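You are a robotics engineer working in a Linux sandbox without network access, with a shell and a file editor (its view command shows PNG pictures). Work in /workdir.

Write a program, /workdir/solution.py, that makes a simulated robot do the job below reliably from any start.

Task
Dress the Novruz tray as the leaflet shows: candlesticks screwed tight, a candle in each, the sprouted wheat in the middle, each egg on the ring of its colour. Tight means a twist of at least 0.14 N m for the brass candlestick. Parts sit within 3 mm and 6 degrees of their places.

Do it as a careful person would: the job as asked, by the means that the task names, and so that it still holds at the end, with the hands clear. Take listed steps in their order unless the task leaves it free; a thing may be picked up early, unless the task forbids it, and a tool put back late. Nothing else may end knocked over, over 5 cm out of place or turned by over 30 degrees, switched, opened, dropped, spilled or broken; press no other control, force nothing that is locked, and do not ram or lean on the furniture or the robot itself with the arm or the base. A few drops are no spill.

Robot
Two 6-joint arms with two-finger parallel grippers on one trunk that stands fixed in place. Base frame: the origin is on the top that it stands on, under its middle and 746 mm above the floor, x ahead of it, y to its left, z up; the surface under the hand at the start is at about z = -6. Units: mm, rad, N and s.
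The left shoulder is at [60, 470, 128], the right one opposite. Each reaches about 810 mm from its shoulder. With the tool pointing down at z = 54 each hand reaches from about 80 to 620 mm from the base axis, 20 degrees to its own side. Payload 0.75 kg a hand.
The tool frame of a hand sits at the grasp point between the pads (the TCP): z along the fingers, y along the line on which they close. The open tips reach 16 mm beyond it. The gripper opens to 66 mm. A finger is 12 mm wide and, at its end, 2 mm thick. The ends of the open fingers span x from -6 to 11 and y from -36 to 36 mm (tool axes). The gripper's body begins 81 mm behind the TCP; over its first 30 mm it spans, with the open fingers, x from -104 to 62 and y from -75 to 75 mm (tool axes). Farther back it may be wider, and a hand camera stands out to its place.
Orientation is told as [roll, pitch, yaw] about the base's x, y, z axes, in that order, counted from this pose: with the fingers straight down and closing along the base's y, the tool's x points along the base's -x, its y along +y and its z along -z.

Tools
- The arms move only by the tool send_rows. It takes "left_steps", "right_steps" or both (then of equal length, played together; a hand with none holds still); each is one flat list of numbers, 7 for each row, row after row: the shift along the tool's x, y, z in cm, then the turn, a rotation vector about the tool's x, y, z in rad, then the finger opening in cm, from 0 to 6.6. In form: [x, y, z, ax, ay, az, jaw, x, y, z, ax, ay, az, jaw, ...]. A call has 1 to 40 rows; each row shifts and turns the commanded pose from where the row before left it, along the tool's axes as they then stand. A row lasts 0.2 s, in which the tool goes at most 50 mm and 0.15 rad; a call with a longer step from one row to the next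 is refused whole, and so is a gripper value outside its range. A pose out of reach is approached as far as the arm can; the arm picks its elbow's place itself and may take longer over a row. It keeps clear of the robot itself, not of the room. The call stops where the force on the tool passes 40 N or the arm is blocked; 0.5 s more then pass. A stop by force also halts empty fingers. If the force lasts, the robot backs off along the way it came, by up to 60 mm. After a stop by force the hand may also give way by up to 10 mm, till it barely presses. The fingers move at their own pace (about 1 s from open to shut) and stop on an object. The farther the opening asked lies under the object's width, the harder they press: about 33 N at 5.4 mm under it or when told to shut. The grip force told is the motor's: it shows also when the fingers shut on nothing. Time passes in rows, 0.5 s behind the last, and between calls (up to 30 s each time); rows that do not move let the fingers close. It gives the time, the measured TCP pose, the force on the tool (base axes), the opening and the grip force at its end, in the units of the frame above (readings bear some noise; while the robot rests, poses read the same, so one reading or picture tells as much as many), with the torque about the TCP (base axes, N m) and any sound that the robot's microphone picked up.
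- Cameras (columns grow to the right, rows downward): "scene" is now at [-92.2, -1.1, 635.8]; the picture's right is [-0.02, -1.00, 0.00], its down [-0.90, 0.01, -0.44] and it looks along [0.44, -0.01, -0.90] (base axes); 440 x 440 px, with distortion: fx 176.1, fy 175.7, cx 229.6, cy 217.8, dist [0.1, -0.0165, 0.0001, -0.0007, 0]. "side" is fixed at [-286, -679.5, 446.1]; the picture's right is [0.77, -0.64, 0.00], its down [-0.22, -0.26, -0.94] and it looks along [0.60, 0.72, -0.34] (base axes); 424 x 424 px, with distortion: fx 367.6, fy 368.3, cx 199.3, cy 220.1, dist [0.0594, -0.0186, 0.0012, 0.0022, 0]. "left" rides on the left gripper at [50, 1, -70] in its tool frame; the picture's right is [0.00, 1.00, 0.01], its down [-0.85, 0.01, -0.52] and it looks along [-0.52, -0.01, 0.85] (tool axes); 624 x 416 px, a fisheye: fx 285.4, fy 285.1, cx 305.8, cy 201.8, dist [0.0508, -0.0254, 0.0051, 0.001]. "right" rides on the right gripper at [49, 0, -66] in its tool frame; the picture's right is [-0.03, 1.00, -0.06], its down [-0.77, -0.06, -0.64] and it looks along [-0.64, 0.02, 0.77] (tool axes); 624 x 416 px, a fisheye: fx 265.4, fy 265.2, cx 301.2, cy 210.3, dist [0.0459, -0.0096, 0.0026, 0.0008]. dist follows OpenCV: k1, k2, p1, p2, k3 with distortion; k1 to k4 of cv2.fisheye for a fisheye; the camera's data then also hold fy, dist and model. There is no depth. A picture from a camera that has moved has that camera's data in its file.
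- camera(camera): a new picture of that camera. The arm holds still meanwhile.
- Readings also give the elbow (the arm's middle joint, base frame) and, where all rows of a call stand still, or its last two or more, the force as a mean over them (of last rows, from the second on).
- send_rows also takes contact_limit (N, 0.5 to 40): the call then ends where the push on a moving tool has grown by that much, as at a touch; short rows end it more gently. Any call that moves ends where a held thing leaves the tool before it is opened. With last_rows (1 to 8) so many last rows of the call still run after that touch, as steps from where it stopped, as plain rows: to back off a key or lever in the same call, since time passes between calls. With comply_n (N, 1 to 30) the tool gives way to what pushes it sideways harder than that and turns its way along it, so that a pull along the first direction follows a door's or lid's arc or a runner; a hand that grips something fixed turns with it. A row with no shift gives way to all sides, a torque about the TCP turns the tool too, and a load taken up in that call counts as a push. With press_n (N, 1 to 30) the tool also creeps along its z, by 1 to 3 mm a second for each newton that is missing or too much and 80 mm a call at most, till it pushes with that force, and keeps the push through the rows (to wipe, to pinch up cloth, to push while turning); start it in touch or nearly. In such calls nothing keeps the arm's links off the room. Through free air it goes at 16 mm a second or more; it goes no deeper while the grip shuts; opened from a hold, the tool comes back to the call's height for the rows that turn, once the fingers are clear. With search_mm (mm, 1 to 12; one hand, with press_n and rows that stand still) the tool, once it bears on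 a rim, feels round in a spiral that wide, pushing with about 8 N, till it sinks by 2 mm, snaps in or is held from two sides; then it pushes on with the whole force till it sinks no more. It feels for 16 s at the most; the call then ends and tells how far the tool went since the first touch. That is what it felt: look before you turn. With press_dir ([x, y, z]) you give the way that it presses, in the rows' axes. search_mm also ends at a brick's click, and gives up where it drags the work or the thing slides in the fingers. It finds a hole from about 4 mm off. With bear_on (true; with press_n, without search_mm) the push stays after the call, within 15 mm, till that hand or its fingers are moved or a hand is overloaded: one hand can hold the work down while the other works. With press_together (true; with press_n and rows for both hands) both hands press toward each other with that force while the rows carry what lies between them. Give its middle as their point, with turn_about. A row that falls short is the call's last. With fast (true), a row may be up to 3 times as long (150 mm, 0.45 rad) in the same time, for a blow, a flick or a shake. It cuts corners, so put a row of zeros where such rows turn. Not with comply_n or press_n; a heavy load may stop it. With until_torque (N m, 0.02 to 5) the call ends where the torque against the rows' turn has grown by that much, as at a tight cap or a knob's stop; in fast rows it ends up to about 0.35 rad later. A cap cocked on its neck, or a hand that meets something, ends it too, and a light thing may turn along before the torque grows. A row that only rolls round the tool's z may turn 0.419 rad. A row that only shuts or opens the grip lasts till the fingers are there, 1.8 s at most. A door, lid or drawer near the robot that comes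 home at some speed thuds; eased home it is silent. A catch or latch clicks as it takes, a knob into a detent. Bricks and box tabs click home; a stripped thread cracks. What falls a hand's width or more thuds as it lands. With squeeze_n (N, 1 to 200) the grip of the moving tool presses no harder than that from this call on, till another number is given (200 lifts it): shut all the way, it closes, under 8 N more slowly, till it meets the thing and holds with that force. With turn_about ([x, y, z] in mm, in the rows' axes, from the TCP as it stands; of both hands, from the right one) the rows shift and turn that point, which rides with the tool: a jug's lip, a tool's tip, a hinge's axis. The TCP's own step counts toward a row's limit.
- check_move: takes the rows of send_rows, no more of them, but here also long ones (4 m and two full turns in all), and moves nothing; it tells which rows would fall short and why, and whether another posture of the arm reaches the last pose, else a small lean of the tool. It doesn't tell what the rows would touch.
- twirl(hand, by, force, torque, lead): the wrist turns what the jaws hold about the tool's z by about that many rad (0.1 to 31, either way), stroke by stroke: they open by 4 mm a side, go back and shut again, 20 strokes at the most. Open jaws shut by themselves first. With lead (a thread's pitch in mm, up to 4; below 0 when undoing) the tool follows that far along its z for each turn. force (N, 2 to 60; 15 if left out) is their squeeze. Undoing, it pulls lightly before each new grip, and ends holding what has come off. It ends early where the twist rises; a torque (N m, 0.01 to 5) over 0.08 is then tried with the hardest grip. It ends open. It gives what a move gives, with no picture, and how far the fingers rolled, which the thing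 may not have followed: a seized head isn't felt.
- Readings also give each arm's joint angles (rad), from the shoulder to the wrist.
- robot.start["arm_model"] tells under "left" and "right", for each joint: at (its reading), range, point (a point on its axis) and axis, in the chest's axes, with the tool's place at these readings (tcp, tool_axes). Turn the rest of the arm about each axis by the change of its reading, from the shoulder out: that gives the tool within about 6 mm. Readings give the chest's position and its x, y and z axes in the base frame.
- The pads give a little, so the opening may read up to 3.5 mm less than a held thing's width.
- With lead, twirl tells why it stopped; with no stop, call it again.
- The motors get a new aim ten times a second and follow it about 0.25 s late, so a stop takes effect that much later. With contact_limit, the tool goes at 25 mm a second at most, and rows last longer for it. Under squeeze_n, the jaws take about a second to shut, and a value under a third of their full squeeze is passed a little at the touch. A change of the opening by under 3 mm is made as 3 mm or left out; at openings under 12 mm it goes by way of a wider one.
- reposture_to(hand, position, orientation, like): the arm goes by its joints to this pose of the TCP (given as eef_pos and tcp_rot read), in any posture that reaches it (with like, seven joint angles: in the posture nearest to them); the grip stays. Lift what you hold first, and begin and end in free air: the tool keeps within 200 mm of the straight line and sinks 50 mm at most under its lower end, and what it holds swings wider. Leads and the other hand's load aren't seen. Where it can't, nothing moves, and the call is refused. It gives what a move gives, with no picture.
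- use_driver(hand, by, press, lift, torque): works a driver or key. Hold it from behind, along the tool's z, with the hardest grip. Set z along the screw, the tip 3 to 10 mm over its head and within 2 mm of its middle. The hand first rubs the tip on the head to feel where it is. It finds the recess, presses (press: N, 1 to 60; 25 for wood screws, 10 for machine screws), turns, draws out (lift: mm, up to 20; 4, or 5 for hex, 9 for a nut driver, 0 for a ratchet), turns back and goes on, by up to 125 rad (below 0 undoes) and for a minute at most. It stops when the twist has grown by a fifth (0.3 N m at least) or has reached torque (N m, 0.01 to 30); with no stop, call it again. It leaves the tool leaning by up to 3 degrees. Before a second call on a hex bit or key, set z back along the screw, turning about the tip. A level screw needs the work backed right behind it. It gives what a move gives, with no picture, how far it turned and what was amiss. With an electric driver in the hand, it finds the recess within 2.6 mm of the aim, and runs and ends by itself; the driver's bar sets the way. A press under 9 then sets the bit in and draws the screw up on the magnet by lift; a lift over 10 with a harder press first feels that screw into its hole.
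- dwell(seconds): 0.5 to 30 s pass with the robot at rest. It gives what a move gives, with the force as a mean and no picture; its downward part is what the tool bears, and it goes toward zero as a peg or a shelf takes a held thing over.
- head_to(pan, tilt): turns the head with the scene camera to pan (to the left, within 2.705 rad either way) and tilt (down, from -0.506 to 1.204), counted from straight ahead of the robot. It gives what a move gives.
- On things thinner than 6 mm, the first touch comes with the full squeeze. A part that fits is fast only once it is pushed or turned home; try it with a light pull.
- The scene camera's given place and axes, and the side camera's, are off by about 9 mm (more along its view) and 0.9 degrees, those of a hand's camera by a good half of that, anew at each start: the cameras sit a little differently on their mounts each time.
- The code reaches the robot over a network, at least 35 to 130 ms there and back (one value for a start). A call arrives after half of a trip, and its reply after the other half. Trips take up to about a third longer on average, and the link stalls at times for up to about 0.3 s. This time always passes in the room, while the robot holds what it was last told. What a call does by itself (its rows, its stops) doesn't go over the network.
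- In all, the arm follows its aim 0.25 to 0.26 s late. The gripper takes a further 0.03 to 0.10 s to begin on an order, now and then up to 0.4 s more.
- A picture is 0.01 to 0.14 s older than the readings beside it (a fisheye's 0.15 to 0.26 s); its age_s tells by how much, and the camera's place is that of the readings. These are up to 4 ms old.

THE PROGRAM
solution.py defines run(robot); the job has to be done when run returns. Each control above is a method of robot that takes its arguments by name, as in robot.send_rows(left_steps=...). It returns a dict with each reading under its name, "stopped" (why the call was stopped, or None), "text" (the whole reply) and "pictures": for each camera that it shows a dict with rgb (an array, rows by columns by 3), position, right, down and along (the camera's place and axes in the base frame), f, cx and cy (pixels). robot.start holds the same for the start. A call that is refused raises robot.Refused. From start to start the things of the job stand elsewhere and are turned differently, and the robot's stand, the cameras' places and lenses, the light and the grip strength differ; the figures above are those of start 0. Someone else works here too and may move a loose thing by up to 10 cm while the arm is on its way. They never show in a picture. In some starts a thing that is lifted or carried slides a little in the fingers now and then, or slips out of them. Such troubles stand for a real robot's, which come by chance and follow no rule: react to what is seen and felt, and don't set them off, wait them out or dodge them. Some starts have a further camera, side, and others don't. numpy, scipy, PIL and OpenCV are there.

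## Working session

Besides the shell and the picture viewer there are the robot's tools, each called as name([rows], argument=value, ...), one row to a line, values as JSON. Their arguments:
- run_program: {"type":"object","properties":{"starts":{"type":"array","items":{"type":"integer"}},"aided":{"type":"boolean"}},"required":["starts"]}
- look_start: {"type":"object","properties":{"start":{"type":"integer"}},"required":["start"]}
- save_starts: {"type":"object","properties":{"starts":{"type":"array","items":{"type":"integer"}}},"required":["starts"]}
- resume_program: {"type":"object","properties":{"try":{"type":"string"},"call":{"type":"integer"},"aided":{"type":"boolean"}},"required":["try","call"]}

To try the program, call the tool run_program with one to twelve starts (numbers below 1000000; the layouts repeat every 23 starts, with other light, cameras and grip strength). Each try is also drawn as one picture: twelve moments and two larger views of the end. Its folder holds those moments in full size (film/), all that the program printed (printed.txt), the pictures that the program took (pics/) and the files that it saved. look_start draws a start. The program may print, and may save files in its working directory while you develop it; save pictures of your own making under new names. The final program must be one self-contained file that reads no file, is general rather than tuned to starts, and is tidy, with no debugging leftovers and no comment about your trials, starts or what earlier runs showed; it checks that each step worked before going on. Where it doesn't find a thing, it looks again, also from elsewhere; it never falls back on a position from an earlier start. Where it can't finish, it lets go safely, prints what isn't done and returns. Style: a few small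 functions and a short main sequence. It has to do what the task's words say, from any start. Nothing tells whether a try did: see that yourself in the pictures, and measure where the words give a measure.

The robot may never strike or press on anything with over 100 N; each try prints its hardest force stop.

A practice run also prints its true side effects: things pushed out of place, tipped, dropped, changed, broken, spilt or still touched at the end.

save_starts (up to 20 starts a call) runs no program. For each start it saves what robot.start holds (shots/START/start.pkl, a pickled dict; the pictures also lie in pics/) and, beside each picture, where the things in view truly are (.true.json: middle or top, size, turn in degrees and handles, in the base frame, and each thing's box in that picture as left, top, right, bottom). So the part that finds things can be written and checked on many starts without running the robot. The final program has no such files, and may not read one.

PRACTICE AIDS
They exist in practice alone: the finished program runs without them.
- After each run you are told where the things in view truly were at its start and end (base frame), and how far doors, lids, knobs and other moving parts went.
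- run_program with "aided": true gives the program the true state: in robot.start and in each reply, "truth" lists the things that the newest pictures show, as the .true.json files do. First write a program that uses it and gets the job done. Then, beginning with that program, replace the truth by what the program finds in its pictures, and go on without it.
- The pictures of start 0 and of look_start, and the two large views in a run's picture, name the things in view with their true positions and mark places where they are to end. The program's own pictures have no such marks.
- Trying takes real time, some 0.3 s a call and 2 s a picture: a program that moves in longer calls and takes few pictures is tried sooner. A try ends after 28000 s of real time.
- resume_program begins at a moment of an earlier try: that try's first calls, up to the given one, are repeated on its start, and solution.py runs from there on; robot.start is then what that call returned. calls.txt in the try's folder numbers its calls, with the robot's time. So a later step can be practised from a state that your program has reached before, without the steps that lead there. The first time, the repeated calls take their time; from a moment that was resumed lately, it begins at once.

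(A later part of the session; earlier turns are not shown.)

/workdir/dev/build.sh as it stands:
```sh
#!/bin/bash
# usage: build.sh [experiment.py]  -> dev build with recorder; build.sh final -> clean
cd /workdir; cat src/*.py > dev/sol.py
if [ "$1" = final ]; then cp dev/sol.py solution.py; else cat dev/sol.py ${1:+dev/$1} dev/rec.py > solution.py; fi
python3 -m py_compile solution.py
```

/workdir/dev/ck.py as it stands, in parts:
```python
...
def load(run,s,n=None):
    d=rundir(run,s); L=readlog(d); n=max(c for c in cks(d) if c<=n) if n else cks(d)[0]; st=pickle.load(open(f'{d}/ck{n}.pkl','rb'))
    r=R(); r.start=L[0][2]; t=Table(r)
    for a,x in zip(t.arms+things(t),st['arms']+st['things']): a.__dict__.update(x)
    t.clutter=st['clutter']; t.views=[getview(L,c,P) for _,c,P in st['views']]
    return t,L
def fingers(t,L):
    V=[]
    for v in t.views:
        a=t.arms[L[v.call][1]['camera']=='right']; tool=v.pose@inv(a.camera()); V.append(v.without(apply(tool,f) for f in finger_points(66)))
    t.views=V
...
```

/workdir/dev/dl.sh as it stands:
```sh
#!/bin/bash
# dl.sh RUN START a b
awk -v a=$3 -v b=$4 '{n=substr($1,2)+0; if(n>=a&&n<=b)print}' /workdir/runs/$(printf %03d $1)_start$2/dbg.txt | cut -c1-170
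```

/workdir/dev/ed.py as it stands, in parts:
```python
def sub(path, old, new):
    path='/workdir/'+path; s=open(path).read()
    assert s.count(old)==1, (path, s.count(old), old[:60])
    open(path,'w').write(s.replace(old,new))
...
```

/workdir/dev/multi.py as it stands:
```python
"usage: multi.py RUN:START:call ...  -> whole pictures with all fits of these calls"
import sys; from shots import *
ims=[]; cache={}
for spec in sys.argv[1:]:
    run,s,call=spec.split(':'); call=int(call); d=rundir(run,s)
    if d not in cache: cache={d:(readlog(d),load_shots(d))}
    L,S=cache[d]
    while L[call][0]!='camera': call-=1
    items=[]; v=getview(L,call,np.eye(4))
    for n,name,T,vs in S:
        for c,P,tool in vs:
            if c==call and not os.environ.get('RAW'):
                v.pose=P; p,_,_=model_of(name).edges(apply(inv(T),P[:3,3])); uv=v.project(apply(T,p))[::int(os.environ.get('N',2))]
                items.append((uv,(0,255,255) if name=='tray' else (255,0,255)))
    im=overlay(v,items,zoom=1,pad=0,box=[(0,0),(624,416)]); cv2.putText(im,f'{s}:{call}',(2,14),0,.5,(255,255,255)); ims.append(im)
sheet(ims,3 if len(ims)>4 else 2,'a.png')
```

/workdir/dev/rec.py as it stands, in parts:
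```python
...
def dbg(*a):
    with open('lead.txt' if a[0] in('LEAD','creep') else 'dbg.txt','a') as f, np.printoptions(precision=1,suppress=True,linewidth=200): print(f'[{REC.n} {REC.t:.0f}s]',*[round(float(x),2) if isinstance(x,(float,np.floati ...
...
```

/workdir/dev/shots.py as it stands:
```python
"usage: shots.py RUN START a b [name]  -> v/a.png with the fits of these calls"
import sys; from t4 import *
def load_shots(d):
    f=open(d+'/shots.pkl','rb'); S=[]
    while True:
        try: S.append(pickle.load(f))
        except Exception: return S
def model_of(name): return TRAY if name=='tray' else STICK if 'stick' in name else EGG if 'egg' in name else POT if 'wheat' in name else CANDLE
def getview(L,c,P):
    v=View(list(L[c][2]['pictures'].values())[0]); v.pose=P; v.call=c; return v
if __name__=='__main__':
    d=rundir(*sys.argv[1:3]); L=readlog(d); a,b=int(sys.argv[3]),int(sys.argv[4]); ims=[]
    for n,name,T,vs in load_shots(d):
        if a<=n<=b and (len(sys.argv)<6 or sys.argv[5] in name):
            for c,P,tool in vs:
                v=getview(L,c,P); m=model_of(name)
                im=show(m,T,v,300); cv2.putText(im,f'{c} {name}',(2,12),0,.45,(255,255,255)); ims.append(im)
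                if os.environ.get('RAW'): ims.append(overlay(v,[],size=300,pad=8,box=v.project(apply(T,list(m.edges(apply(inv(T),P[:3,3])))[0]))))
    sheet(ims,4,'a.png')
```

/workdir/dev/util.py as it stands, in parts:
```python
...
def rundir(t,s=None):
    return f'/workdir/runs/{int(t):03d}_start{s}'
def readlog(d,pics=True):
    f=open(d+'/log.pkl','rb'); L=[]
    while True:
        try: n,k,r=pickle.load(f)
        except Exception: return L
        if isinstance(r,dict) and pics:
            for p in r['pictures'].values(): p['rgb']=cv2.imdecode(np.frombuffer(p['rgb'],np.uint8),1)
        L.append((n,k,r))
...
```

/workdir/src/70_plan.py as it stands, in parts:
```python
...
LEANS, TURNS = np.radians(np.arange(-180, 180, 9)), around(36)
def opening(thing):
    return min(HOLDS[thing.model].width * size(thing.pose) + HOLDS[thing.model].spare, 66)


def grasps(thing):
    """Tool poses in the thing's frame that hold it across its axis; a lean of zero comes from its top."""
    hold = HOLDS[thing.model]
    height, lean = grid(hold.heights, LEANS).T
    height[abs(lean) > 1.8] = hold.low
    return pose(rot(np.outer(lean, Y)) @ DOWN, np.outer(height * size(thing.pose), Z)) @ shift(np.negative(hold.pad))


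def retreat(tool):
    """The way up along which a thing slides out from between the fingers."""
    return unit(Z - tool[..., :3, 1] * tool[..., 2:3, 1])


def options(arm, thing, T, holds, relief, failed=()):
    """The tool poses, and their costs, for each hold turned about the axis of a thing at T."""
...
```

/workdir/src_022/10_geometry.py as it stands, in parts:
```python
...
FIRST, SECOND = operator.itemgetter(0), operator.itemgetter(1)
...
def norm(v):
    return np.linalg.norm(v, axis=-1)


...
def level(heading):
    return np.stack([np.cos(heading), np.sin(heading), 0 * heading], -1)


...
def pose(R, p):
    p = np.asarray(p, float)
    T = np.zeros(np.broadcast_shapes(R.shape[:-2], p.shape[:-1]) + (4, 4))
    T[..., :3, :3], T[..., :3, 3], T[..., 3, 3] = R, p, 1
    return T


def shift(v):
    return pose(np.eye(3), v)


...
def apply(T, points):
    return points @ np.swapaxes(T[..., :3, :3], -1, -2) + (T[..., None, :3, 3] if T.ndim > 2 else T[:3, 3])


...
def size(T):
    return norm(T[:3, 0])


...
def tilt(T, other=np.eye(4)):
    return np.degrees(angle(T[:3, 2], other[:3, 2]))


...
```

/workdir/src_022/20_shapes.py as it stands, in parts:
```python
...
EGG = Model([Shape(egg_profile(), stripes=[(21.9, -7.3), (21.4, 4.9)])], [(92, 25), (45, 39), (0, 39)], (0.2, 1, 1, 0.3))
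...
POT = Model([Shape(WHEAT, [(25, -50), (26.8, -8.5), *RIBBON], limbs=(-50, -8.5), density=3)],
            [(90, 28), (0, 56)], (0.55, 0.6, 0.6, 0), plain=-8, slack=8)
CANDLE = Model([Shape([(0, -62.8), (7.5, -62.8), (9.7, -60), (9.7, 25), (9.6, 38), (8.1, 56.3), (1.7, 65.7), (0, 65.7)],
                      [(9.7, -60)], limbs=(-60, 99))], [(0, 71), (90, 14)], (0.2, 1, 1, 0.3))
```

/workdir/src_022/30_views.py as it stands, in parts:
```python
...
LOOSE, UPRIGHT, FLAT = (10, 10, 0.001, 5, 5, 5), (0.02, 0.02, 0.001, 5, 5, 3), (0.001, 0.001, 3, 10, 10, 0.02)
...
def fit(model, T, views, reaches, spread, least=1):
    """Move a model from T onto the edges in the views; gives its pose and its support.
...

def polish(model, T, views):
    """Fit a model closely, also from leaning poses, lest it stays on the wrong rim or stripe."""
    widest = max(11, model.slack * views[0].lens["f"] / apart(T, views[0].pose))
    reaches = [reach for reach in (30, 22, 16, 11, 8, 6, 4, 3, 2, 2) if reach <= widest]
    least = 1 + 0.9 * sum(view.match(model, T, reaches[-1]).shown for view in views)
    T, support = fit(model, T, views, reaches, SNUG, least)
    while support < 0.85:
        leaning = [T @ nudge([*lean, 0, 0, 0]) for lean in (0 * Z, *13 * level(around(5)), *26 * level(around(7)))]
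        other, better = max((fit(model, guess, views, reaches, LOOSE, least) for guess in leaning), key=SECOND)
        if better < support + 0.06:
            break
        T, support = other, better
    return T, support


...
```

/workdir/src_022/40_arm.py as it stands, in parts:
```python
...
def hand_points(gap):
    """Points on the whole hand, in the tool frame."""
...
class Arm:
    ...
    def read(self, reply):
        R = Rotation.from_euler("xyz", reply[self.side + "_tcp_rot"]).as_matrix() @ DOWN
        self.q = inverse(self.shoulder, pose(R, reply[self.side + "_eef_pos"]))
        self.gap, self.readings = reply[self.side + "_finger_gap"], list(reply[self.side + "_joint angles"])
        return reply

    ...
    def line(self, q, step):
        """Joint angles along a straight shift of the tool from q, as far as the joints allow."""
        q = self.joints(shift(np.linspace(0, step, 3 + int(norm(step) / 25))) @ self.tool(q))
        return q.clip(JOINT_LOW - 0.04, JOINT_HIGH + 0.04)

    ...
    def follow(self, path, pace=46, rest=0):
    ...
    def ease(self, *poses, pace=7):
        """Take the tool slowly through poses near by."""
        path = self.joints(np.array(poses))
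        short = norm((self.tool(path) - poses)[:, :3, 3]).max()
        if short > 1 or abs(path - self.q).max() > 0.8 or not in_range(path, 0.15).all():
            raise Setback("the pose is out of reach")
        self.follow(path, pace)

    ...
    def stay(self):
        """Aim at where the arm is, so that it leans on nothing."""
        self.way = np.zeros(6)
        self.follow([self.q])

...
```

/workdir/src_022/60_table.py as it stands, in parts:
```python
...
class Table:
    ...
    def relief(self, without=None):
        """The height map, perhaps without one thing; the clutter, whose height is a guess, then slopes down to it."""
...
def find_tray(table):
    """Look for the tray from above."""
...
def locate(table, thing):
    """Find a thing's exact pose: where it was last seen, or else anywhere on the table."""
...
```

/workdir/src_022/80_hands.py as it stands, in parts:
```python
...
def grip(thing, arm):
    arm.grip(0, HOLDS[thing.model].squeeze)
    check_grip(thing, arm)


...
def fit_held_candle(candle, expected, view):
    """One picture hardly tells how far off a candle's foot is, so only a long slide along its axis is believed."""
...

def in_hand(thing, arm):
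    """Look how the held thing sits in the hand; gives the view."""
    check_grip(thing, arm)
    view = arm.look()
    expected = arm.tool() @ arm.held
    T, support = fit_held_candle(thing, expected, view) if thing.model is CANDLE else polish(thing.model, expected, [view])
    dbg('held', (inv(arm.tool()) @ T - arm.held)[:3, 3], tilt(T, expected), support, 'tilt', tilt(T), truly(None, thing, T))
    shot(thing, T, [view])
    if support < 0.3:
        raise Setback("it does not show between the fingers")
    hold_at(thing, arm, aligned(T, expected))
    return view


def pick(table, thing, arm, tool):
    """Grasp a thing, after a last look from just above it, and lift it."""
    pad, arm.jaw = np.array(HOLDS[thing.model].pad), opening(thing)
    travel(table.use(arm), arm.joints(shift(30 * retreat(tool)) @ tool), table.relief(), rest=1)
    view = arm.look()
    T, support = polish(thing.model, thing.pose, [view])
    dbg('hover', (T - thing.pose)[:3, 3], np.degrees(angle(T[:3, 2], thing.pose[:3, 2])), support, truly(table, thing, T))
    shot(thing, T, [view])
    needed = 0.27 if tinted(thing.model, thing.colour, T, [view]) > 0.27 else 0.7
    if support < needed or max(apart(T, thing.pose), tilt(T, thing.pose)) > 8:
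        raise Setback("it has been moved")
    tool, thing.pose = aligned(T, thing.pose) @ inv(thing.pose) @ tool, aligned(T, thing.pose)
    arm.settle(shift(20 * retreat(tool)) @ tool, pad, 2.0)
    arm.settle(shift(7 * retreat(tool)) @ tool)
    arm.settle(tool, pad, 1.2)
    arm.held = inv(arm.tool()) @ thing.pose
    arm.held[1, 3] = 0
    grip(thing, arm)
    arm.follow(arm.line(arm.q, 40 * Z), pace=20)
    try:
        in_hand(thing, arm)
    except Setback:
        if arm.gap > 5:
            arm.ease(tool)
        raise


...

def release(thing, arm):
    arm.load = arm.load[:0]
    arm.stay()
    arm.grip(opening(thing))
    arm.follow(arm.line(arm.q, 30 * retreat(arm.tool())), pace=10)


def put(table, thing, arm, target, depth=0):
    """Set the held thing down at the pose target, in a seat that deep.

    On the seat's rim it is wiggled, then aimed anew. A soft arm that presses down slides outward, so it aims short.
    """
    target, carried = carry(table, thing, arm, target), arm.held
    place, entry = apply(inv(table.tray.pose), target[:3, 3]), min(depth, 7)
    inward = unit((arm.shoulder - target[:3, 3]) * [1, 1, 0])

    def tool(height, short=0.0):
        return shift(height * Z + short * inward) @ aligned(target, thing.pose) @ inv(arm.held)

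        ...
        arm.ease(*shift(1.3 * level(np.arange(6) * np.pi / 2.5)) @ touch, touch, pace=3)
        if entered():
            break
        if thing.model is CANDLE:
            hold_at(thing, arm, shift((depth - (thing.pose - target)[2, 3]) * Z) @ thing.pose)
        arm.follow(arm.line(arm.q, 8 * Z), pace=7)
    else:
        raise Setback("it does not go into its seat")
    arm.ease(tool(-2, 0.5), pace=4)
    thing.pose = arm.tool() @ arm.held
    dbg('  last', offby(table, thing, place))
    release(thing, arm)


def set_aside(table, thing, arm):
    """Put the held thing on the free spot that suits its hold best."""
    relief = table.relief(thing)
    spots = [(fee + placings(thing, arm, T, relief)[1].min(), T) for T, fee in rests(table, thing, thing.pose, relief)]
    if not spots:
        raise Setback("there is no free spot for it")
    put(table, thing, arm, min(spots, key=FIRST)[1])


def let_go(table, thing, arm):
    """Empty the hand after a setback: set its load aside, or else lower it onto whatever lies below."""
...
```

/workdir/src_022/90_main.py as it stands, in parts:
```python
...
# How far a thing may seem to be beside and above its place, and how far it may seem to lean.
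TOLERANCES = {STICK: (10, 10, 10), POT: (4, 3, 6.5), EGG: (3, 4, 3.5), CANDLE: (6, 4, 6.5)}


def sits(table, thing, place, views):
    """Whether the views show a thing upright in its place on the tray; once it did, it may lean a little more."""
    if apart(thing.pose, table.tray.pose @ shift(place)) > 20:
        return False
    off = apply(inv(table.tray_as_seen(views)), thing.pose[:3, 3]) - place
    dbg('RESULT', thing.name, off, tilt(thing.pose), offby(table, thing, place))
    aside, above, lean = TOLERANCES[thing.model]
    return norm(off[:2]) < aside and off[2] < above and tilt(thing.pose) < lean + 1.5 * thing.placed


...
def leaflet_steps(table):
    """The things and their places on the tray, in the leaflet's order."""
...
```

View /workdir/v/a.png

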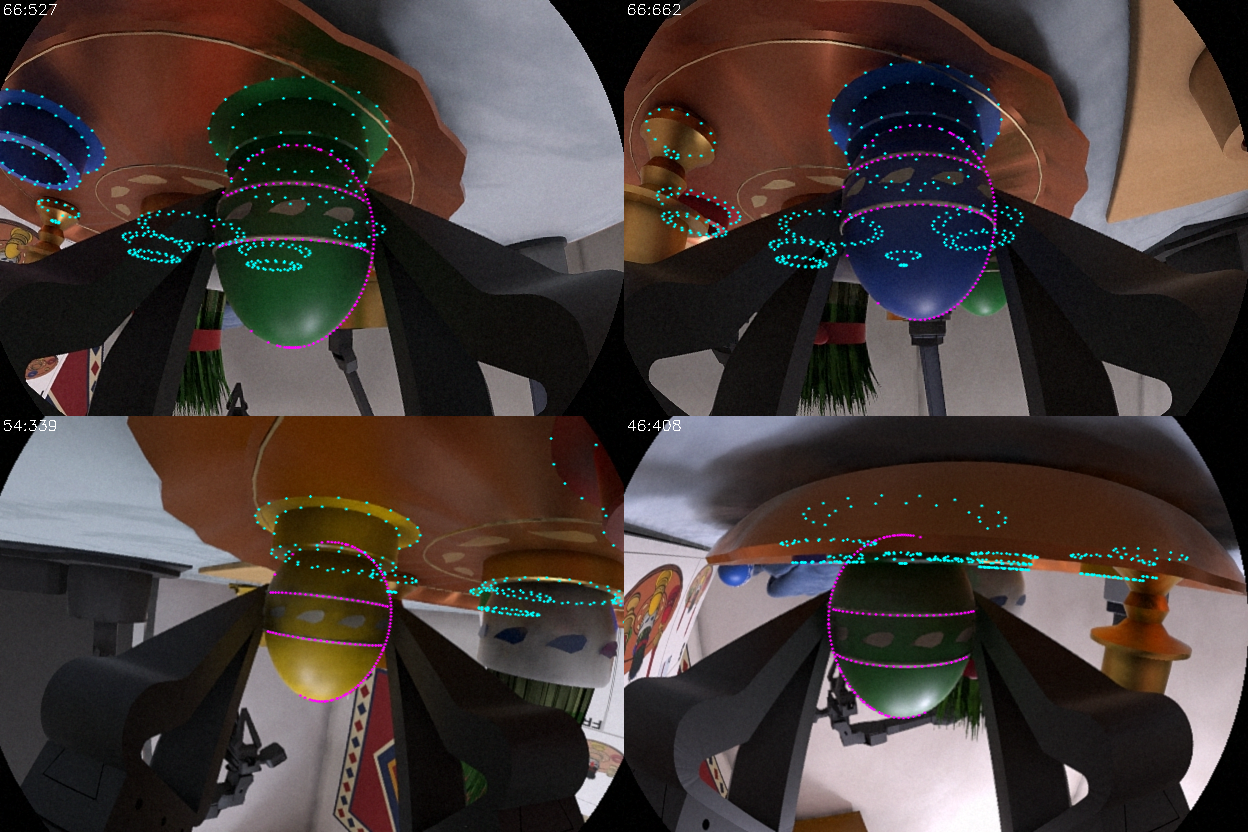

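```bash
cd /workdir; cat > dev/exp30.py <<'E'
import inspect as _I
VAR=0; ERR=np.zeros(3)
_src=open('/workdir/src/80_hands.py').read(); _src=_src[_src.index('def put('):_src.index('def set_aside')]
_src=_src.replace("shift(height * Z + short * inward)","shift(height * Z + short * inward+ERR)").replace("    arm.ease(tool(-2, 0.5), pace=4)\n","    seat_it(arm,tool)\n").replace("    release(thing, arm)","    rel_it(thing,arm)")
exec(_src)
def seat_it(arm,tool):
    home=tool([-2,-2,-2,-3.5][VAR],0.5)
    if VAR<2: arm.ease(home,pace=4)
    else: arm.ease(*shift(1.0 * level(np.arange(6) * np.pi / 2.5)) @ home, home, pace=3)
def rel_it(thing,arm):
    tr=lambda:[(t['centre'][2],t['tilt']) for t in REC.truth if t['name'].startswith(thing.colour+' dyed')]
    a=tr(); arm.load = arm.load[:0]
    if VAR==0: arm.stay()
    p=arm.tool()[:3,3]; arm.grip(opening(thing)); b=tr(); jump=arm.tool()[:3,3]-p
    arm.follow(arm.line(arm.q, 30 * retreat(arm.tool())), pace=10); dbg('EXP',VAR,thing.colour,arm.side,LEAN,ERR[:2],a,b,tr(),jump)
def dress_tray(table):
    global VAR,ERR,LEAN
    rng=np.random.default_rng(1); steps=leaflet_steps(table)[3:7]
    for k in range(14):
        thing,place=steps[k%4]; ERR=np.r_[rng.normal(0,.7,2),0]; LEAN=[-18,-36,-54,-63,-45][k%5]
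        for VAR in range(4):
            try:
                if VAR==0: locate(table,thing)
                h=grasps(thing)[[int(np.argmin(abs(LEANS-np.radians(LEAN))))]]
                c,arm,tool=min(((c.min(),arm,t[0,c.argmin()]) for arm in table.arms for t,c in [options(arm,thing,thing.pose,h,table.relief(thing))]),key=FIRST)
                if c>4: break
                pick(table,thing,arm,tool); put(table,thing,arm,table.tray.pose@shift(place),5.5*size(thing.pose))
            except Setback as e:
                dbg('SETBACK',e)
                if not table.active.jaw: let_go(table,thing,table.active)
                find_tray(table); locate(table,thing)
E
echo /workdir/runs/022_start66/ck777.pkl > dev/resume.txt; dev/build.sh exp30.py
```

```text
(no output)
```

resume_program(try="022_start66", call=777, aided=true)

```text
start 66: the program ran to its end; ended at 3270 s after 1275 calls; force stops 0; side effects: none; picture: runs/023_start66/film.png
truly, at the start (base frame, mm): copper novruz tray middle [343.0, -36.0, 5.0], turned -172.0 degrees; green dyed egg middle [199.0, 270.0, 16.0], turned -126.0 degrees; blue dyed egg middle [159.0, 198.0, 16.0], turned -137.0 degrees; yellow dyed egg middle [391.0, 305.0, 25.0], turned 11.0 degrees; red dyed egg middle [463.0, 207.0, 17.0], turned -25.0 degrees; red novruz candle middle [419.0, -231.0, 67.0], turned -120.0 degrees; red novruz candle middle [432.0, -291.0, 67.0], turned -124.0 degrees; pot of sprouted wheat middle [317.0, -409.0, 54.0], turned -2.0 degrees; brass candlestick middle [333.0, -314.0, 24.0], turned 144.0 degrees; brass candlestick middle [459.0, -358.0, 24.0], turned 74.0 degrees; candle board middle [371.0, -300.0, 12.0], turned -77.0 degrees; egg stand middle [313.0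, 232.0, 5.0], turned -89.0 degrees; leaflet middle [600.0, -1.0, 127.0], turned -82.0 degrees; yellow t-shirt middle [489.0, -563.0, 30.0], its own corners (two of the hem, then the upper outer ends) [[485.0, -482.0, -4.0], [512.0, -556.0, -4.0], [393.0, -589.0, -4.0], [556.0, -495.0, -2.0]], the middle of its top edge [447.0, -659.0, -4.0], 17% lying open; blue jeans middle [374.0, 489.0, 29.0], its own corners (two of the hem, then the upper outer ends) [[537.0, 561.0, 19.0], [389.0, 592.0, 21.0], [283.0, 579.0, -3.0], [347.0, 489.0, 1.0]], the middle of its top edge [287.0, 496.0, -4.0], 24% lying open; tin of metal polish middle [709.0, -428.0, 26.0], turned -46.0 degrees
truly, at the end (base frame, mm): copper novruz tray middle [344.0, -42.0, 5.0], turned -175.0 degrees; green dyed egg middle [300.0, -124.0, 35.0], turned -2.0 degrees; blue dyed egg middle [401.0, -113.0, 34.0], turned -179.0 degrees; yellow dyed egg middle [286.0, 30.0, 34.0], turned 35.0 degrees; red dyed egg middle [388.0, 39.0, 35.0], turned -108.0 degrees; red novruz candle middle [419.0, -231.0, 67.0], turned -120.0 degrees; red novruz candle middle [432.0, -291.0, 67.0], turned -124.0 degrees; pot of sprouted wheat middle [344.0, -42.0, 54.0], turned 83.0 degrees; brass candlestick middle [442.0, -33.0, 34.0], turned -67.0 degrees; brass candlestick middle [246.0, -51.0, 34.0], turned 174.0 degrees; candle board middle [371.0, -299.0, 12.0], turned -77.0 degrees; blue jeans middle [374.0, 489.0, 29.0], its own corners (two of the hem, then the upper outer ends) [[537.0, 561.0, 19.0], [389.0, 592.0, 21.0], [283.0, 579.0, -3.0], [347.0, 489.0, 1.0]], the middle of its top edge [287.0, 496.0, -4.0], 24% lying open; leaflet middle [602.0, -2.0, 127.0], turned -82.0 degrees; egg stand middle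 [312.0, 231.0, 5.0], turned -89.0 degrees; tin of metal polish middle [709.0, -428.0, 26.0], turned -46.0 degrees; yellow t-shirt middle [489.0, -563.0, 28.0], its own corners (two of the hem, then the upper outer ends) [[485.0, -482.0, -4.0], [511.0, -556.0, -4.0], [393.0, -589.0, -4.0], [556.0, -495.0, -3.0]], the middle of its top edge [447.0, -659.0, -4.0], 17% lying open
```

```bash
cd /workdir; grep -h "EXP\|SETBACK" runs/023_*/dbg.txt | cut -d']' -f2- | tr -d "()[]," | cut -c1-120
```

```text
 EXP 0 green right -18 0.2 0.6 35.0 1 34.0 0 34.0 0 0.3 0.2 0.1
 EXP 1 green right -18 0.2 0.6 34.0 2 34.0 0 34.0 0 2.5 1.5 0.8
 EXP 2 green right -18 0.2 0.6 35.0 1 34.0 0 34.0 0 -0.4  0.4 -0. 
 EXP 3 green right -18 0.2 0.6 34.0 3 34.0 0 34.0 0 -0.  -0.3  0. 
 EXP 0 blue right -36  0.2 -0.9 34.0 2 34.0 0 34.0 0 0. 0. 0.
 EXP 1 blue right -36  0.2 -0.9 34.0 0 34.0 0 34.0 0  0.3 -0.2 -0.4
 EXP 2 blue right -36  0.2 -0.9 34.0 0 34.0 0 34.0 0  1.8 -2.1  0.1
 EXP 3 blue right -36  0.2 -0.9 36.0 1 34.0 0 34.0 0  1.2  0.2 -0.9
 EXP 0 yellow left -54 0.6 0.3 34.0 4 34.0 0 34.0 0 -0.2 -0.4 -0.1
 EXP 1 yellow left -54 0.6 0.3 34.0 1 34.0 0 34.0 0  0.3  1.4 -2.1
 EXP 2 yellow left -54 0.6 0.3 34.0 2 34.0 0 34.0 0 0.7 0.1 1. 
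 EXP 3 yellow left -54 0.6 0.3 35.0 0 34.0 0 34.0 0  0.4 -0.6  0.6
 EXP 0 red left -63 -0.4  0.4 35.0 1 35.0 1 35.0 1  0.8  0.2 -0.4
 EXP 1 red left -63 -0.4  0.4 35.0 0 34.0 0 34.0 0 -0.8  1.3 -2.6
 EXP 2 red left -63 -0.4  0.4 34.0 0 34.0 0 34.0 0 -0.4 -0.4  1.3
 EXP 3 red left -63 -0.4  0.4 34.0 2 34.0 0 34.0 0 -0.3  0.4 -0.5
 EXP 0 green right -45 0.3 0.2 35.0 1 34.0 0 34.0 0 0.1 0.5 0.5
 EXP 1 green right -45 0.3 0.2 37.0 2 34.0 1 34.0 1  0.1 -0.4  0. 
 SETBACK it has been moved
 EXP 0 blue right -18 0.  0.4 34.0 1 34.0 0 34.0 0 -0.1  0.1  0.1
 EXP 1 blue right -18 0.  0.4 34.0 3 34.0 0 34.0 0  0.2  1.  -1. 
 EXP 2 blue right -18 0.  0.4 35.0 1 34.0 5 34.0 5  0.2  0.2 -1.4
 EXP 3 blue right -18 0.  0.4 35.0 1 35.0 1 35.0 1  1.4  1.  -0. 
 EXP 0 yellow left -36 -0.5 -0.1 34.0 1 34.0 0 34.0 0  0.5 -0.1  0.5
 EXP 1 yellow left -36 -0.5 -0.1 34.0 0 34.0 0 34.0 0 -0.5  1.  -2. 
 EXP 2 yellow left -36 -0.5 -0.1 35.0 0 34.0 0 34.0 0 -2.4 -0.1 -0.6
 EXP 3 yellow left -36 -0.5 -0.1 34.0 2 34.0 0 34.0 0 -0.9 -0.5 -1.3
 EXP 0 red left -54 -0.3  0.4 34.0 1 34.0 0 34.0 0 -0.1  0.3 -0.3
 EXP 1 red left -54 -0.3  0.4 34.0 0 34.0 0 34.0 0 -0.2  1.5 -3.2
 EXP 2 red left -54 -0.3  0.4 35.0 1 34.0 0 34.0 0  0.8  0.3 -0.7
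 EXP 3 red left -54 -0.3  0.4 34.0 1 34.0 0 34.0 0  0.3  0.4 -0.6
 EXP 0 green right -63  0.  -0.2 34.0 1 34.0 0 34.0 0 1.5 0.4 1. 
 EXP 1 green right -63  0.  -0.2 35.0 1 34.0 0 34.0 0 -0.1 -0.2 -1.2
 EXP 2 green right -63  0.  -0.2 34.0 0 34.0 0 34.0 0 0.7 0.3 0.9
 EXP 3 green right -63  0.  -0.2 34.0 1 34.0 0 34.0 0 0.1 0.1 0.1
 EXP 0 blue right -45 -0.5 -0.2 34.0 1 34.0 1 34.0 1 0.  0.1 0.1
 EXP 1 blue right -45 -0.5 -0.2 35.0 0 34.0 1 34.0 1 -0.3 -0.7 -4. 
 EXP 2 blue right -45 -0.5 -0.2 35.0 1 34.0 0 34.0 0  1.6 -2.4  1.3
 EXP 3 blue right -45 -0.5 -0.2 35.0 0 35.0 4 35.0 4  3.1 -3.1 -0.9
 EXP 0 yellow left -18  0.  -0.2 35.0 2 34.0 0 34.0 0  1.  -1.6  0.8
 EXP 1 yellow left -18  0.  -0.2 33.0 1 34.0 0 34.0 0 -0.  -0.4 -0. 
 EXP 2 yellow left -18  0.  -0.2 34.0 0 34.0 0 34.0 0 -0.3 -0.2 -0.1
 EXP 3 yellow left -18  0.  -0.2 34.0 3 34.0 0 34.0 0 -0.7  0.1 -0.3
 EXP 0 red left -36 0.9 0.7 34.0 0 34.0 0 34.0 0 -0.8 -0.   0.2
 EXP 1 red left -36 0.9 0.7 35.0 0 35.0 1 35.0 1  0.8  0.4 -0.8
 EXP 2 red left -36 0.9 0.7 35.0 1 35.0 2 35.0 2  1.3  0.5 -1. 
 EXP 3 red left -36 0.9 0.7 35.0 1 35.0 1 35.0 1  0.6  0.4 -0.4
 EXP 0 green right -54 -1.9 -1.3 35.0 0 34.0 0 34.0 0 -0.   0.2  0.1
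 EXP 1 green right -54 -1.9 -1.3 35.0 0 34.0 0 34.0 0 -1.8 -0.9 -3.7
 EXP 2 green right -54 -1.9 -1.3 35.0 1 34.0 0 34.0 0  0.  -0.   0.1
 EXP 3 green right -54 -1.9 -1.3 35.0 1 35.0 3 35.0 3  0.1 -0.1  0.1
```

```bash
cd /workdir; grep -c "end_on" src/70_plan.py; python3 - <<'E'
import sys; sys.path.insert(0,'dev')
from ed import *
sub('src/90_main.py',"EGG: (3, 4, 3.5)","EGG: (3, 4, 2.8)")
sub('src/90_main.py','''def sits(table''','''def lean_seen(thing, views):
    """How far a thing leans; an egg is fitted in each view by itself, lest the cameras' errors pass for a lean."""
    if thing.model is not EGG:
        return tilt(thing.pose)
    return tilt(sum(fit(EGG, thing.pose, [view], (5, 4, 3, 2, 2), LOOSE)[0] for view in views))


def sits(table''')
sub('src/90_main.py',"off, tilt(thing.pose), offby","off, lean_seen(thing, views), offby")
sub('src/90_main.py',"and tilt(thing.pose) < lean + 1.5","and lean_seen(thing, views) < lean + 1.5")
E
dev/build.sh; cd dev; ./dl.sh 22 52 142 160 | cut -c1-150; echo; grep -n SETBACK ../runs/022_*/dbg.txt | cut -c1-150
```

```text
2
[142 249s] settle [-0.4 -0.1  0.5] [-2.5  0.1 -4.8  9.7  4.2 -8.2]
[143 251s] settle [1.8 0.4 0.5] [ 2.1 -1.1 -2.1  7.8  2.5 -7.6]
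[144 253s] settle [ 0.6 -0.2 -0.4] [-1.3 -0.5  0.4  6.4 -4.8 -5.9]
[145 254s] grip 0 30.0
[147 256s] held [ 0.1  0.2 -0.9] 0.43 0.65 tilt 79.05 <err -0.9 -1.5 0.4 tilt 79>
[147 256s] carry 0.37 [-1.4  0.7  1.4  0.8  1.4 -2.1]
[147 256s] travel 1.2
[149 260s] held [ 0.2  0.1 -0.2] 0.19 0.7 tilt 0.35 <err -2.2 0.6 1.4 tilt 1>
[149 260s] tray [-0.7  0.5  0.5] 0.83
[149 260s]   rel [ 2.5 -1.9 26.1] <true 4.0 -1.9 25.0 tilt 1>
[150 262s] settle [ 0.6 -0.6  1.2] [-0.5 -0.4 -2.2  3.5  1.1  2.8]
[151 262s] held [-0. -0.  0.] 0.11 0.71 tilt 0.23 <err -2.3 0.7 1.3 tilt 1>
[151 262s] tray [-0.7  0.8  0.1] 0.8
[151 262s]   rel [ 0.3  0.2 16.4] <true 2.0 0.1 15.0 tilt 1>
[152 263s] settle [ 0.6 -0.7  0.8] [ 0.2  1.5 -4.4  1.6  2.3  1.8]
[153 264s] settle [ 0.6 -0.5 -0. ] [-0.1  3.6 -4.5  1.9  3.2 -1.5]
[154 266s] settle [ 0.  -0.5 -0.4] [ 0.4  3.1 -4.5 -2.1  2.3 -1.7]
[156 268s] held [ 0.2 -0.1 -0. ] 0.76 0.67 tilt 0.57 <err -2.2 0.6 0.9 tilt 0>
[156 268s] tray [-1.   0.8  0.2] 0.75
[156 268s]   rel [-0.1 -0.   0.9] <true 1.0 0.1 0.0 tilt 0>
[157 270s]   last <true 1.0 0.1 0.0 tilt 0>
[159 272s] grip 44.12 44.1
[160 274s] CK
[160 274s] travel 0.3

../runs/022_start50/dbg.txt:209:[217 442s] SETBACK candlestick stopped in row 5 (right hand): the held thing left the tool; the commanded pose is now 
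../runs/022_start50/dbg.txt:404:[416 821s] SETBACK blue egg it has been moved
../runs/022_start50/dbg.txt:414:[424 837s] SETBACK blue egg it has been moved
../runs/022_start52/dbg.txt:81:[87 159s] SETBACK candlestick stopped in row 8 (right hand): the held thing left the tool; the commanded pose is now th
../runs/022_start55/dbg.txt:287:[323 595s] SETBACK sprouted wheat it does not show between the fingers
../runs/022_start66/dbg.txt:144:[152 271s] SETBACK candlestick it has come off its stud
../runs/022_start66/dbg.txt:309:[325 638s] SETBACK candlestick stopped in row 8 (right hand): the held thing left the tool; the commanded pose is now 
```

```bash
cd /workdir/dev; cat > hist.py <<'E'
"hist.py RUN START name a b: true pose changes"
from ck import *
L=readlog(rundir(*sys.argv[1:3]),False); last=None
for i in range(int(sys.argv[4]),min(int(sys.argv[5]),len(L))):
    if not isinstance(L[i][2],dict): continue
    t=[(t['centre'],t['tilt']) for t in L[i][2].get('truth',[]) if sys.argv[3] in t['name'] and 'tilt' in t]
    if t and t!=last: print(i,L[i][0],[k for k in L[i][1]][:1],t); last=t
E
python3 hist.py 22 52 "blue dyed" 100 165; python3 hist.py 22 52 "egg stand" 0 165;  python3 multi.py 22:52:147 22:52:151 22:52:156 22:50:416 22:50:424 22:55:323; ./dl.sh 22 50 405 426 | grep -v "travel\|settle" | cut -c1-160;  ./dl.sh 22 55 312 345 | grep -v "travel\|settle" | cut -c1-160
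```

```text
100 camera ['camera'] [([349.0, 151.0, 22.0], 101)]
155 send_rows ['left_steps'] [([344.0, 152.0, 24.0], 94)]
157 send_rows ['left_steps'] [([318.0, 174.0, 23.0], 85)]
0 start [] [([274.0, 275.0, 11.0], 0)]
[405 798s] find_tray [-0.2 -0.4  0. ] [0.75, 0.75]
[410 807s] inspect sprouted wheat [226.7  15.5  54.7] 0.23 0.66 <err -0.6 -0.3 1.0 tilt 0>
[410 807s] tray [-0.2 -0.2  0.2] 0.88
[410 807s] RESULT sprouted wheat [-0.6 -0.2  1.2] 0.23 <true 1.0 0.0 -0.0 tilt 0>
[410 807s] CK
[414 815s] inspect blue egg [376.2 335.   36.6] 1.03 0.88 <err -2.1 0.9 0.9 tilt 0>
[414 815s] plan blue egg left lean 0.0 pick 0.52 total 1.2 to 0 0.0
[416 821s] hover [ 2.5 -1.2 -2.9] 26.54 0.83 <err 0.4 -0.2 -2.0 tilt 0>
[416 821s] SETBACK blue egg it has been moved
[416 821s] CK
[418 824s] find_tray [0.  0.2 0. ] [0.84, 0.85]
[422 833s] inspect blue egg [376.8 334.8  36.7] 0.95 0.88 <err -1.0 0.4 1.0 tilt 0>
[422 833s] plan blue egg left lean 0.0 pick 0.53 total 1.21 to 0 0.0
[424 837s] hover [ 1.9  1.3 -3.6] 29.26 0.85 <err 0.9 1.7 -2.6 tilt 0>
[424 837s] SETBACK blue egg it has been moved
[424 837s] CK
[313 581s] hover [-0.6 -0.2 -0.7] 0.1 0.59 <err 1.7 -0.6 0.6 tilt 0>
[317 588s] grip 0 57.6
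[320 589s] held [ 0.1 -0.8 -1.4] 0.7 0.72 tilt 0.7 <err 2.8 -0.3 2.1 tilt 1>
[320 589s] carry 0.25 [ 1.   0.6  1.4  0.6  0.6 -0.9]
[323 595s] held [-1.  -0.7 -2.7] 1.02 0.21 tilt 1.47 <err 0.6 0.1 11.9 tilt 1>
[323 595s] SETBACK sprouted wheat it does not show between the fingers
[324 597s] grip 0 57.4
[324 597s] carry 0.11 [ 1.5  1.   0.8  0.1  0.8 -0. ]
[327 601s] held [-0.1  0.4 -4.1] 0.86 0.17 tilt 0.61 <err -1.4 -2.9 12.6 tilt 1>
[330 606s] grip 66 66.0
[331 608s] CK
[334 611s] find_tray [0.3 0.2 0. ] [0.9, 0.9]
[340 623s] inspect sprouted wheat [ 99.  197.5  53.2] 0.38 0.64 <err -2.1 -2.8 2.7 tilt 0>
[340 623s] plan sprouted wheat left lean -18.0 pick 0.08 total 0.11 to 0 0.0
[343 631s] hover [ 0.5  0.3 -1.1] 0.18 0.78 <err -1.6 -2.5 1.7 tilt 0>
```

View /workdir/v/a.png

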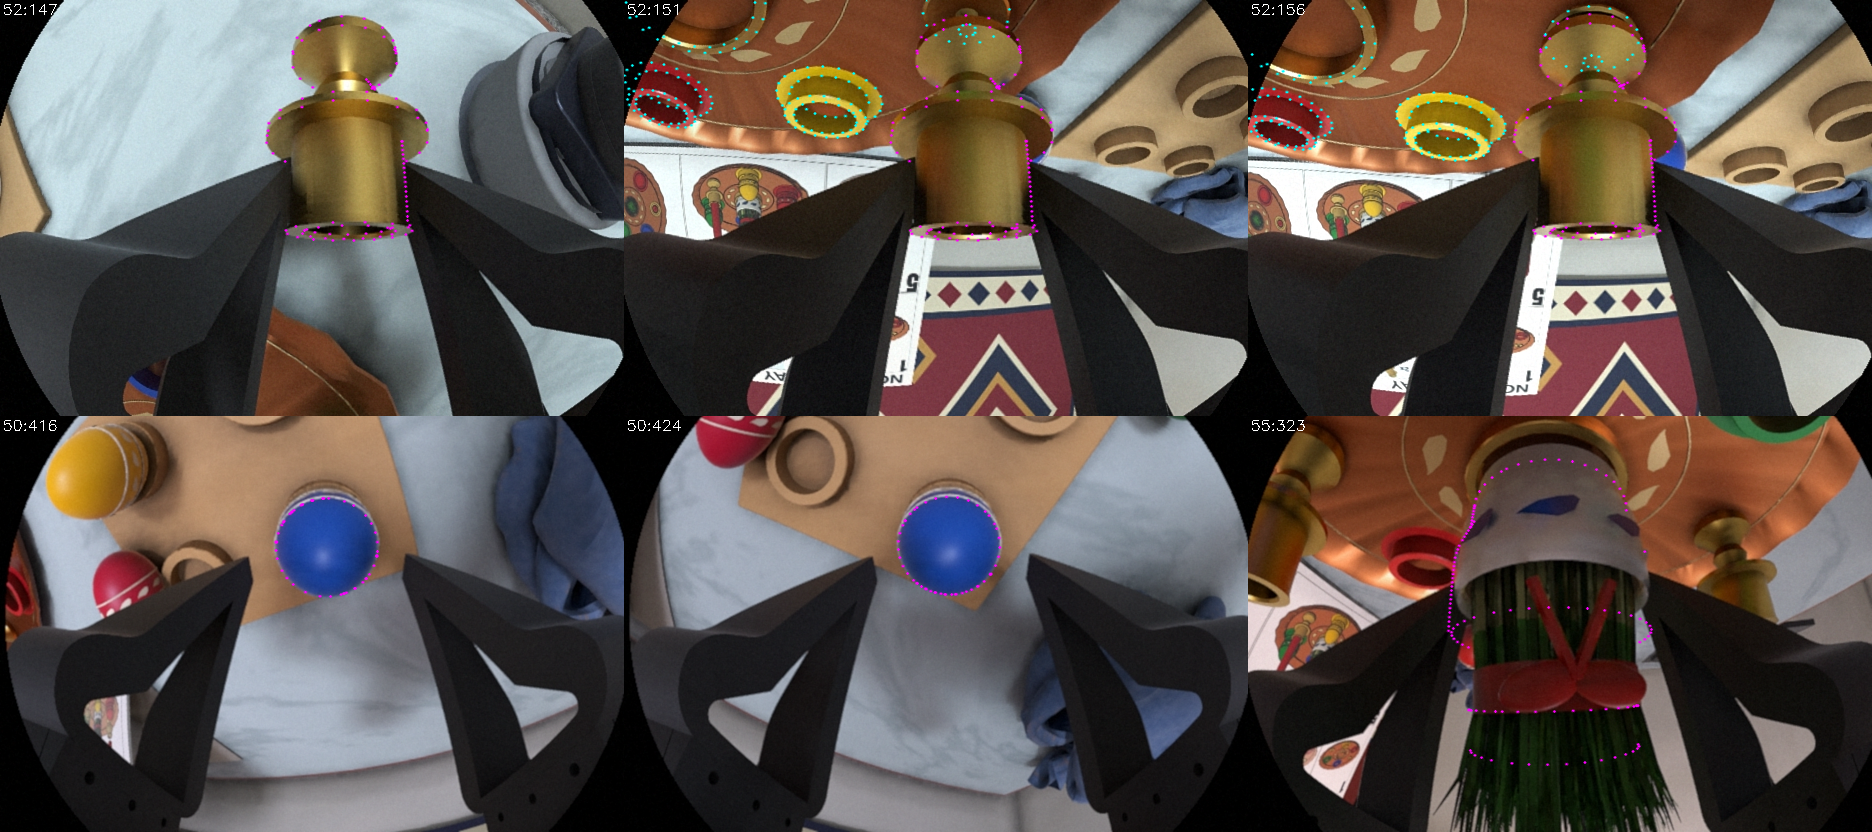

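```bash
cd /workdir/dev; cat > t67.py <<'E'
from ck import *
np.set_printoptions(precision=1,suppress=True,linewidth=200)
t,L=load(22,52,150); arm=t.arms[0]; print([ (e.name,e.pose[:3,3]) for e in t.eggs], t.tray.pose[:3,3])
for n in (153,154,155,157):
    arm.read(L[n][2]); hp=hand_points(30); P=apply(arm.tool(),hp); d=norm(P-[349,151,22]); print(n,arm.tool()[:3,3],d.min(),hp[d.argmin()],L[n][2]['left_force'],[(x['centre'],x['tilt']) for x in L[n][2]['truth'] if 'tray' in x['name']])
d=rundir(22,55); L=readlog(d)
for n,name,T,vs in load_shots(d):
    if n in(323,327) and 'wheat' in name:
        v=getview(L,*vs[0][:2])
        for s in(-3,5,8,12,18):
            U,sup=polish(POT,shift(-s*Z)@T,[v]); print(n,s,(U-T)[:3,3],round(sup,2))
for d in sorted(glob.glob('../runs/02[123]_*')):
    for l in open(d+'/dbg.txt'):
        if '] hover' in l and float(l.split(']')[2].split()[0])>2.5: print(d[-11:],l.strip())
E
python3 t67.py; grep -B1 "been moved" ../runs/023*/dbg.txt
```

```text
[('green egg', array([142. , 344.8,  18.8])), ('blue egg', array([348.9, 148.9,  19.5])), ('red egg', array([436.1, 289.9,  18.9])), ('yellow egg', array([217.3, 396.2,  19.3]))] [298.9 -15.1  -2.7]
153 [288.8  86.3  76.4] 83.64859440953828 [-2. 17. 16.] [1.4, -2.3, 2.6] [([299.0, -15.0, 11.0], 0)]
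154 [288.4  86.3  76. ] 83.71448142589254 [-2. 17. 16.] [1.9, -7.8, -4.5] [([299.0, -15.0, 11.0], 0)]
155 [288.2  86.4  69.9] 80.55435194212602 [-2. 17. 16.] [0.2, -3.0, 3.9] [([299.0, -15.0, 11.0], 0)]
157 [288.1  86.4  69.9] 80.57606192398187 [-2. 17. 16.] [0.9, -1.8, 3.3] [([299.0, -15.0, 11.0], 0)]
323 -3 [ 0.1  0.  -0.1] 0.21
323 5 [-0.8  0.2 -9.7] 0.72
323 8 [-0.8  0.2 -9.7] 0.73
323 12 [-0.8  0.2 -9.7] 0.72
323 18 [ -1.1  -2.3 -20.4] 0.23
327 -3 [ 0.1 -0.4  0.2] 0.22
327 5 [  0.4   1.6 -10.4] 0.73
327 8 [  0.4   1.6 -10.4] 0.73
327 12 [  0.4   1.6 -10.4] 0.74
327 18 [  0.4   1.6 -10.4] 0.72
021_start21 [572 1115s] hover [-0.6 -0.4 -1.7] 2.51 0.67 <err -2.8 -1.8 -2.7 tilt 0>
022_start50 [416 821s] hover [ 2.5 -1.2 -2.9] 26.54 0.83 <err 0.4 -0.2 -2.0 tilt 0>
022_start50 [424 837s] hover [ 1.9  1.3 -3.6] 29.26 0.85 <err 0.9 1.7 -2.6 tilt 0>
022_start65 [484 949s] hover [1.2 0.4 0. ] 3.61 0.83 <err 1.3 1.3 1.1 tilt 3>
023_start66 [1253 2112s] hover [-1.8  3.2 -3. ] 12.57 0.43 <err -0.6 6.3 0.4 tilt 1>
023_start66 [1337 2230s] hover [-0.2  1.  -0.7] 5.11 0.86 <err -0.5 -0.6 1.6 tilt 5>
[1253 2112s] hover [-1.8  3.2 -3. ] 12.57 0.43 <err -0.6 6.3 0.4 tilt 1>
[1253 2112s] SETBACK it has been moved
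```

```bash
cd /workdir; python3 - <<'E'
import sys; sys.path.insert(0,'dev')
from ed import *
sub('src/30_views.py',"def polish(model, T, views):","def polish(model, T, views, enough=0.85):")
sub('src/30_views.py',"while support < 0.85:","while support < enough:")
sub('src/80_hands.py',"polish(thing.model, thing.pose, [view])","polish(thing.model, thing.pose, [view], 0.55)")
sub('src/80_hands.py','''def in_hand(''','''def fit_held(thing, expected, view):
    """The pose and support of a held thing, which may have slid down in the fingers."""
    if thing.model is CANDLE:
        return fit_held_candle(thing, expected, view)
    found = polish(thing.model, expected, [view])
    if found[1] < 0.45:
        return max(found, polish(thing.model, shift(-11 * Z) @ expected, [view]), key=SECOND)
    return found


def in_hand(''')
sub('src/80_hands.py',"fit_held_candle(thing, expected, view) if thing.model is CANDLE else polish(thing.model, expected, [view])","fit_held(thing, expected, view)")
E
dev/build.sh; cd dev; ./dl.sh 22 66 128 185 | grep -v "travel" | cut -c1-170; python3 hist.py 22 66 candlestick 130 165; python3 multi.py 22:66:140 22:66:145 22:66:152
```

```text
[129 229s] grip 42.66 42.2
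[130 231s] CK
[133 235s] find_tray [-0.3 -0.8  0. ] [0.88, 0.88]
[138 242s] inspect candlestick [440.3 -25.9  37.1] 0.62 0.72 <err 1.2 -1.2 0.4 tilt 0>
[138 242s] tray [ 0.3 -0.3  0.4] 0.89
[138 242s] RESULT candlestick [-0.5  0.2 -0.7] 0.62 <true -0.5 1.0 -0.3 tilt 0>
[140 248s] settle [-0.   1.3 -0.4] [ 2.   4.8 -7.9 -1.7  1.3  1.8]
[142 248s] tray [ 0.  -0.2  0.1] 0.87
[142 248s] tray [ 0.2 -0.1  0.4] 0.91
[142 248s] stroke [0.1 0.  3.9] 0.62 <err 0.9 -0.8 0.5 tilt 0>
[143 250s] settle [ 0.7 -0.7 -1.6] [ -2.    7.9 -10.1   0.8   8.1  -3.7]
[144 252s] settle [-0.5  1.1  0.2] [ 1.6  1.6 -3.6  0.6  0.6  0.1]
[145 253s] settle [ 1.  -0.2  0.6] [ -2.   -6.3  10.4   1.3 -10.8  -0.5]
[146 255s] grip 0 28.3
[147 263s] roll 2.5 1.19 28.2 {}
[149 266s] grip 42.66 42.2
[152 271s] tray [ 0.2 -0.1  0. ] 0.89
[152 271s] tray [ 0.1 -0.   0.2] 0.92
[152 271s] stroke [-0. -0.  4.] 0.14 <err -45.5 19.9 19.5 tilt 113>
[152 271s] SETBACK candlestick it has come off its stud
[152 271s] CK
[155 274s] find_tray [-0.4  0.6  0. ] [0.89, 0.89]
[160 281s] inspect candlestick [486.2 -46.4  18.5] 113.12 0.75 <err 1.0 -1.4 0.6 tilt 113>
[166 291s] inspect candlestick [486.2 -46.3  18. ] 113.02 0.76 <err 1.0 -1.2 0.1 tilt 113>
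[166 291s] plan candlestick right lean 117.0 pick 0.21 total 3.43 to [ 180.  -160.    13.9] 81.0
[168 298s] hover [-0.2  0.4  0.9] 0.61 0.64 <err 0.8 -0.8 1.0 tilt 113>
[169 301s] settle [ 0.1  1.  -0.8] [  2.    7.8 -12.1  -2.7   6.8   0.7]
[170 303s] settle [-0.5  0.4 -3. ] [ 0.9  4.6  1.3  0.4 -3.1 -3. ]
[171 304s] settle [ 0.1  0.7 -0.9] [ 0.3  3.7 -3.9  0.9  0.2 -4. ]
[172 306s] grip 0 30.4
[175 308s] held [ 0.2  0.2 -0.7] 0.34 0.73 tilt 113.19 <err 0.5 -1.3 1.2 tilt 113>
[175 308s] carry 0.33 [ 1.7  0.3  2.  -0.8  1.  -1. ]
[177 312s] held [-0.1  0.   0.9] 2.35 0.69 tilt 83.67 <err -0.4 3.2 0.9 tilt 84>
[177 312s]   rel [-0.7  1.5 23.2] <true -0.1 -1.9 21.2 tilt 84>
[178 314s] settle [-0.2  1.3 -2. ] [-4.6  5.  -3.2  4.6 -9.8 -7.1]
[180 314s] held [-0.2  0.   0. ] 0.85 0.73 tilt 82.36 <err -0.8 3.4 1.0 tilt 82>
[180 314s]   rel [-1.   0.4  8.6] <true -0.1 -2.9 7.2 tilt 82>
[181 316s] settle [ 0.  -0.3 -0.5] [-0.4  3.6 -3.1  4.3  3.9 -4.4]
[182 317s] settle [-0.4  0.2 -0.1] [ 1.1 -0.4  1.1 -1.5 -2.   2.6]
[184 320s]   last <true 0.9 -2.9 0.2 tilt 80>
130 send_rows ['right_steps'] [([440.0, -23.0, 38.0], 0), ([452.0, -355.0, 24.0], 78)]
146 send_rows ['right_steps'] [([440.0, -23.0, 38.0], 1), ([452.0, -355.0, 24.0], 78)]
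147 send_rows ['right_steps'] [([447.0, -27.0, 42.0], 5), ([452.0, -355.0, 24.0], 78)]
148 send_rows ['right_steps'] [([447.0, -28.0, 42.0], 5), ([452.0, -355.0, 24.0], 78)]
149 send_rows ['right_steps'] [([486.0, -44.0, 19.0], 113), ([452.0, -355.0, 24.0], 78)]
```

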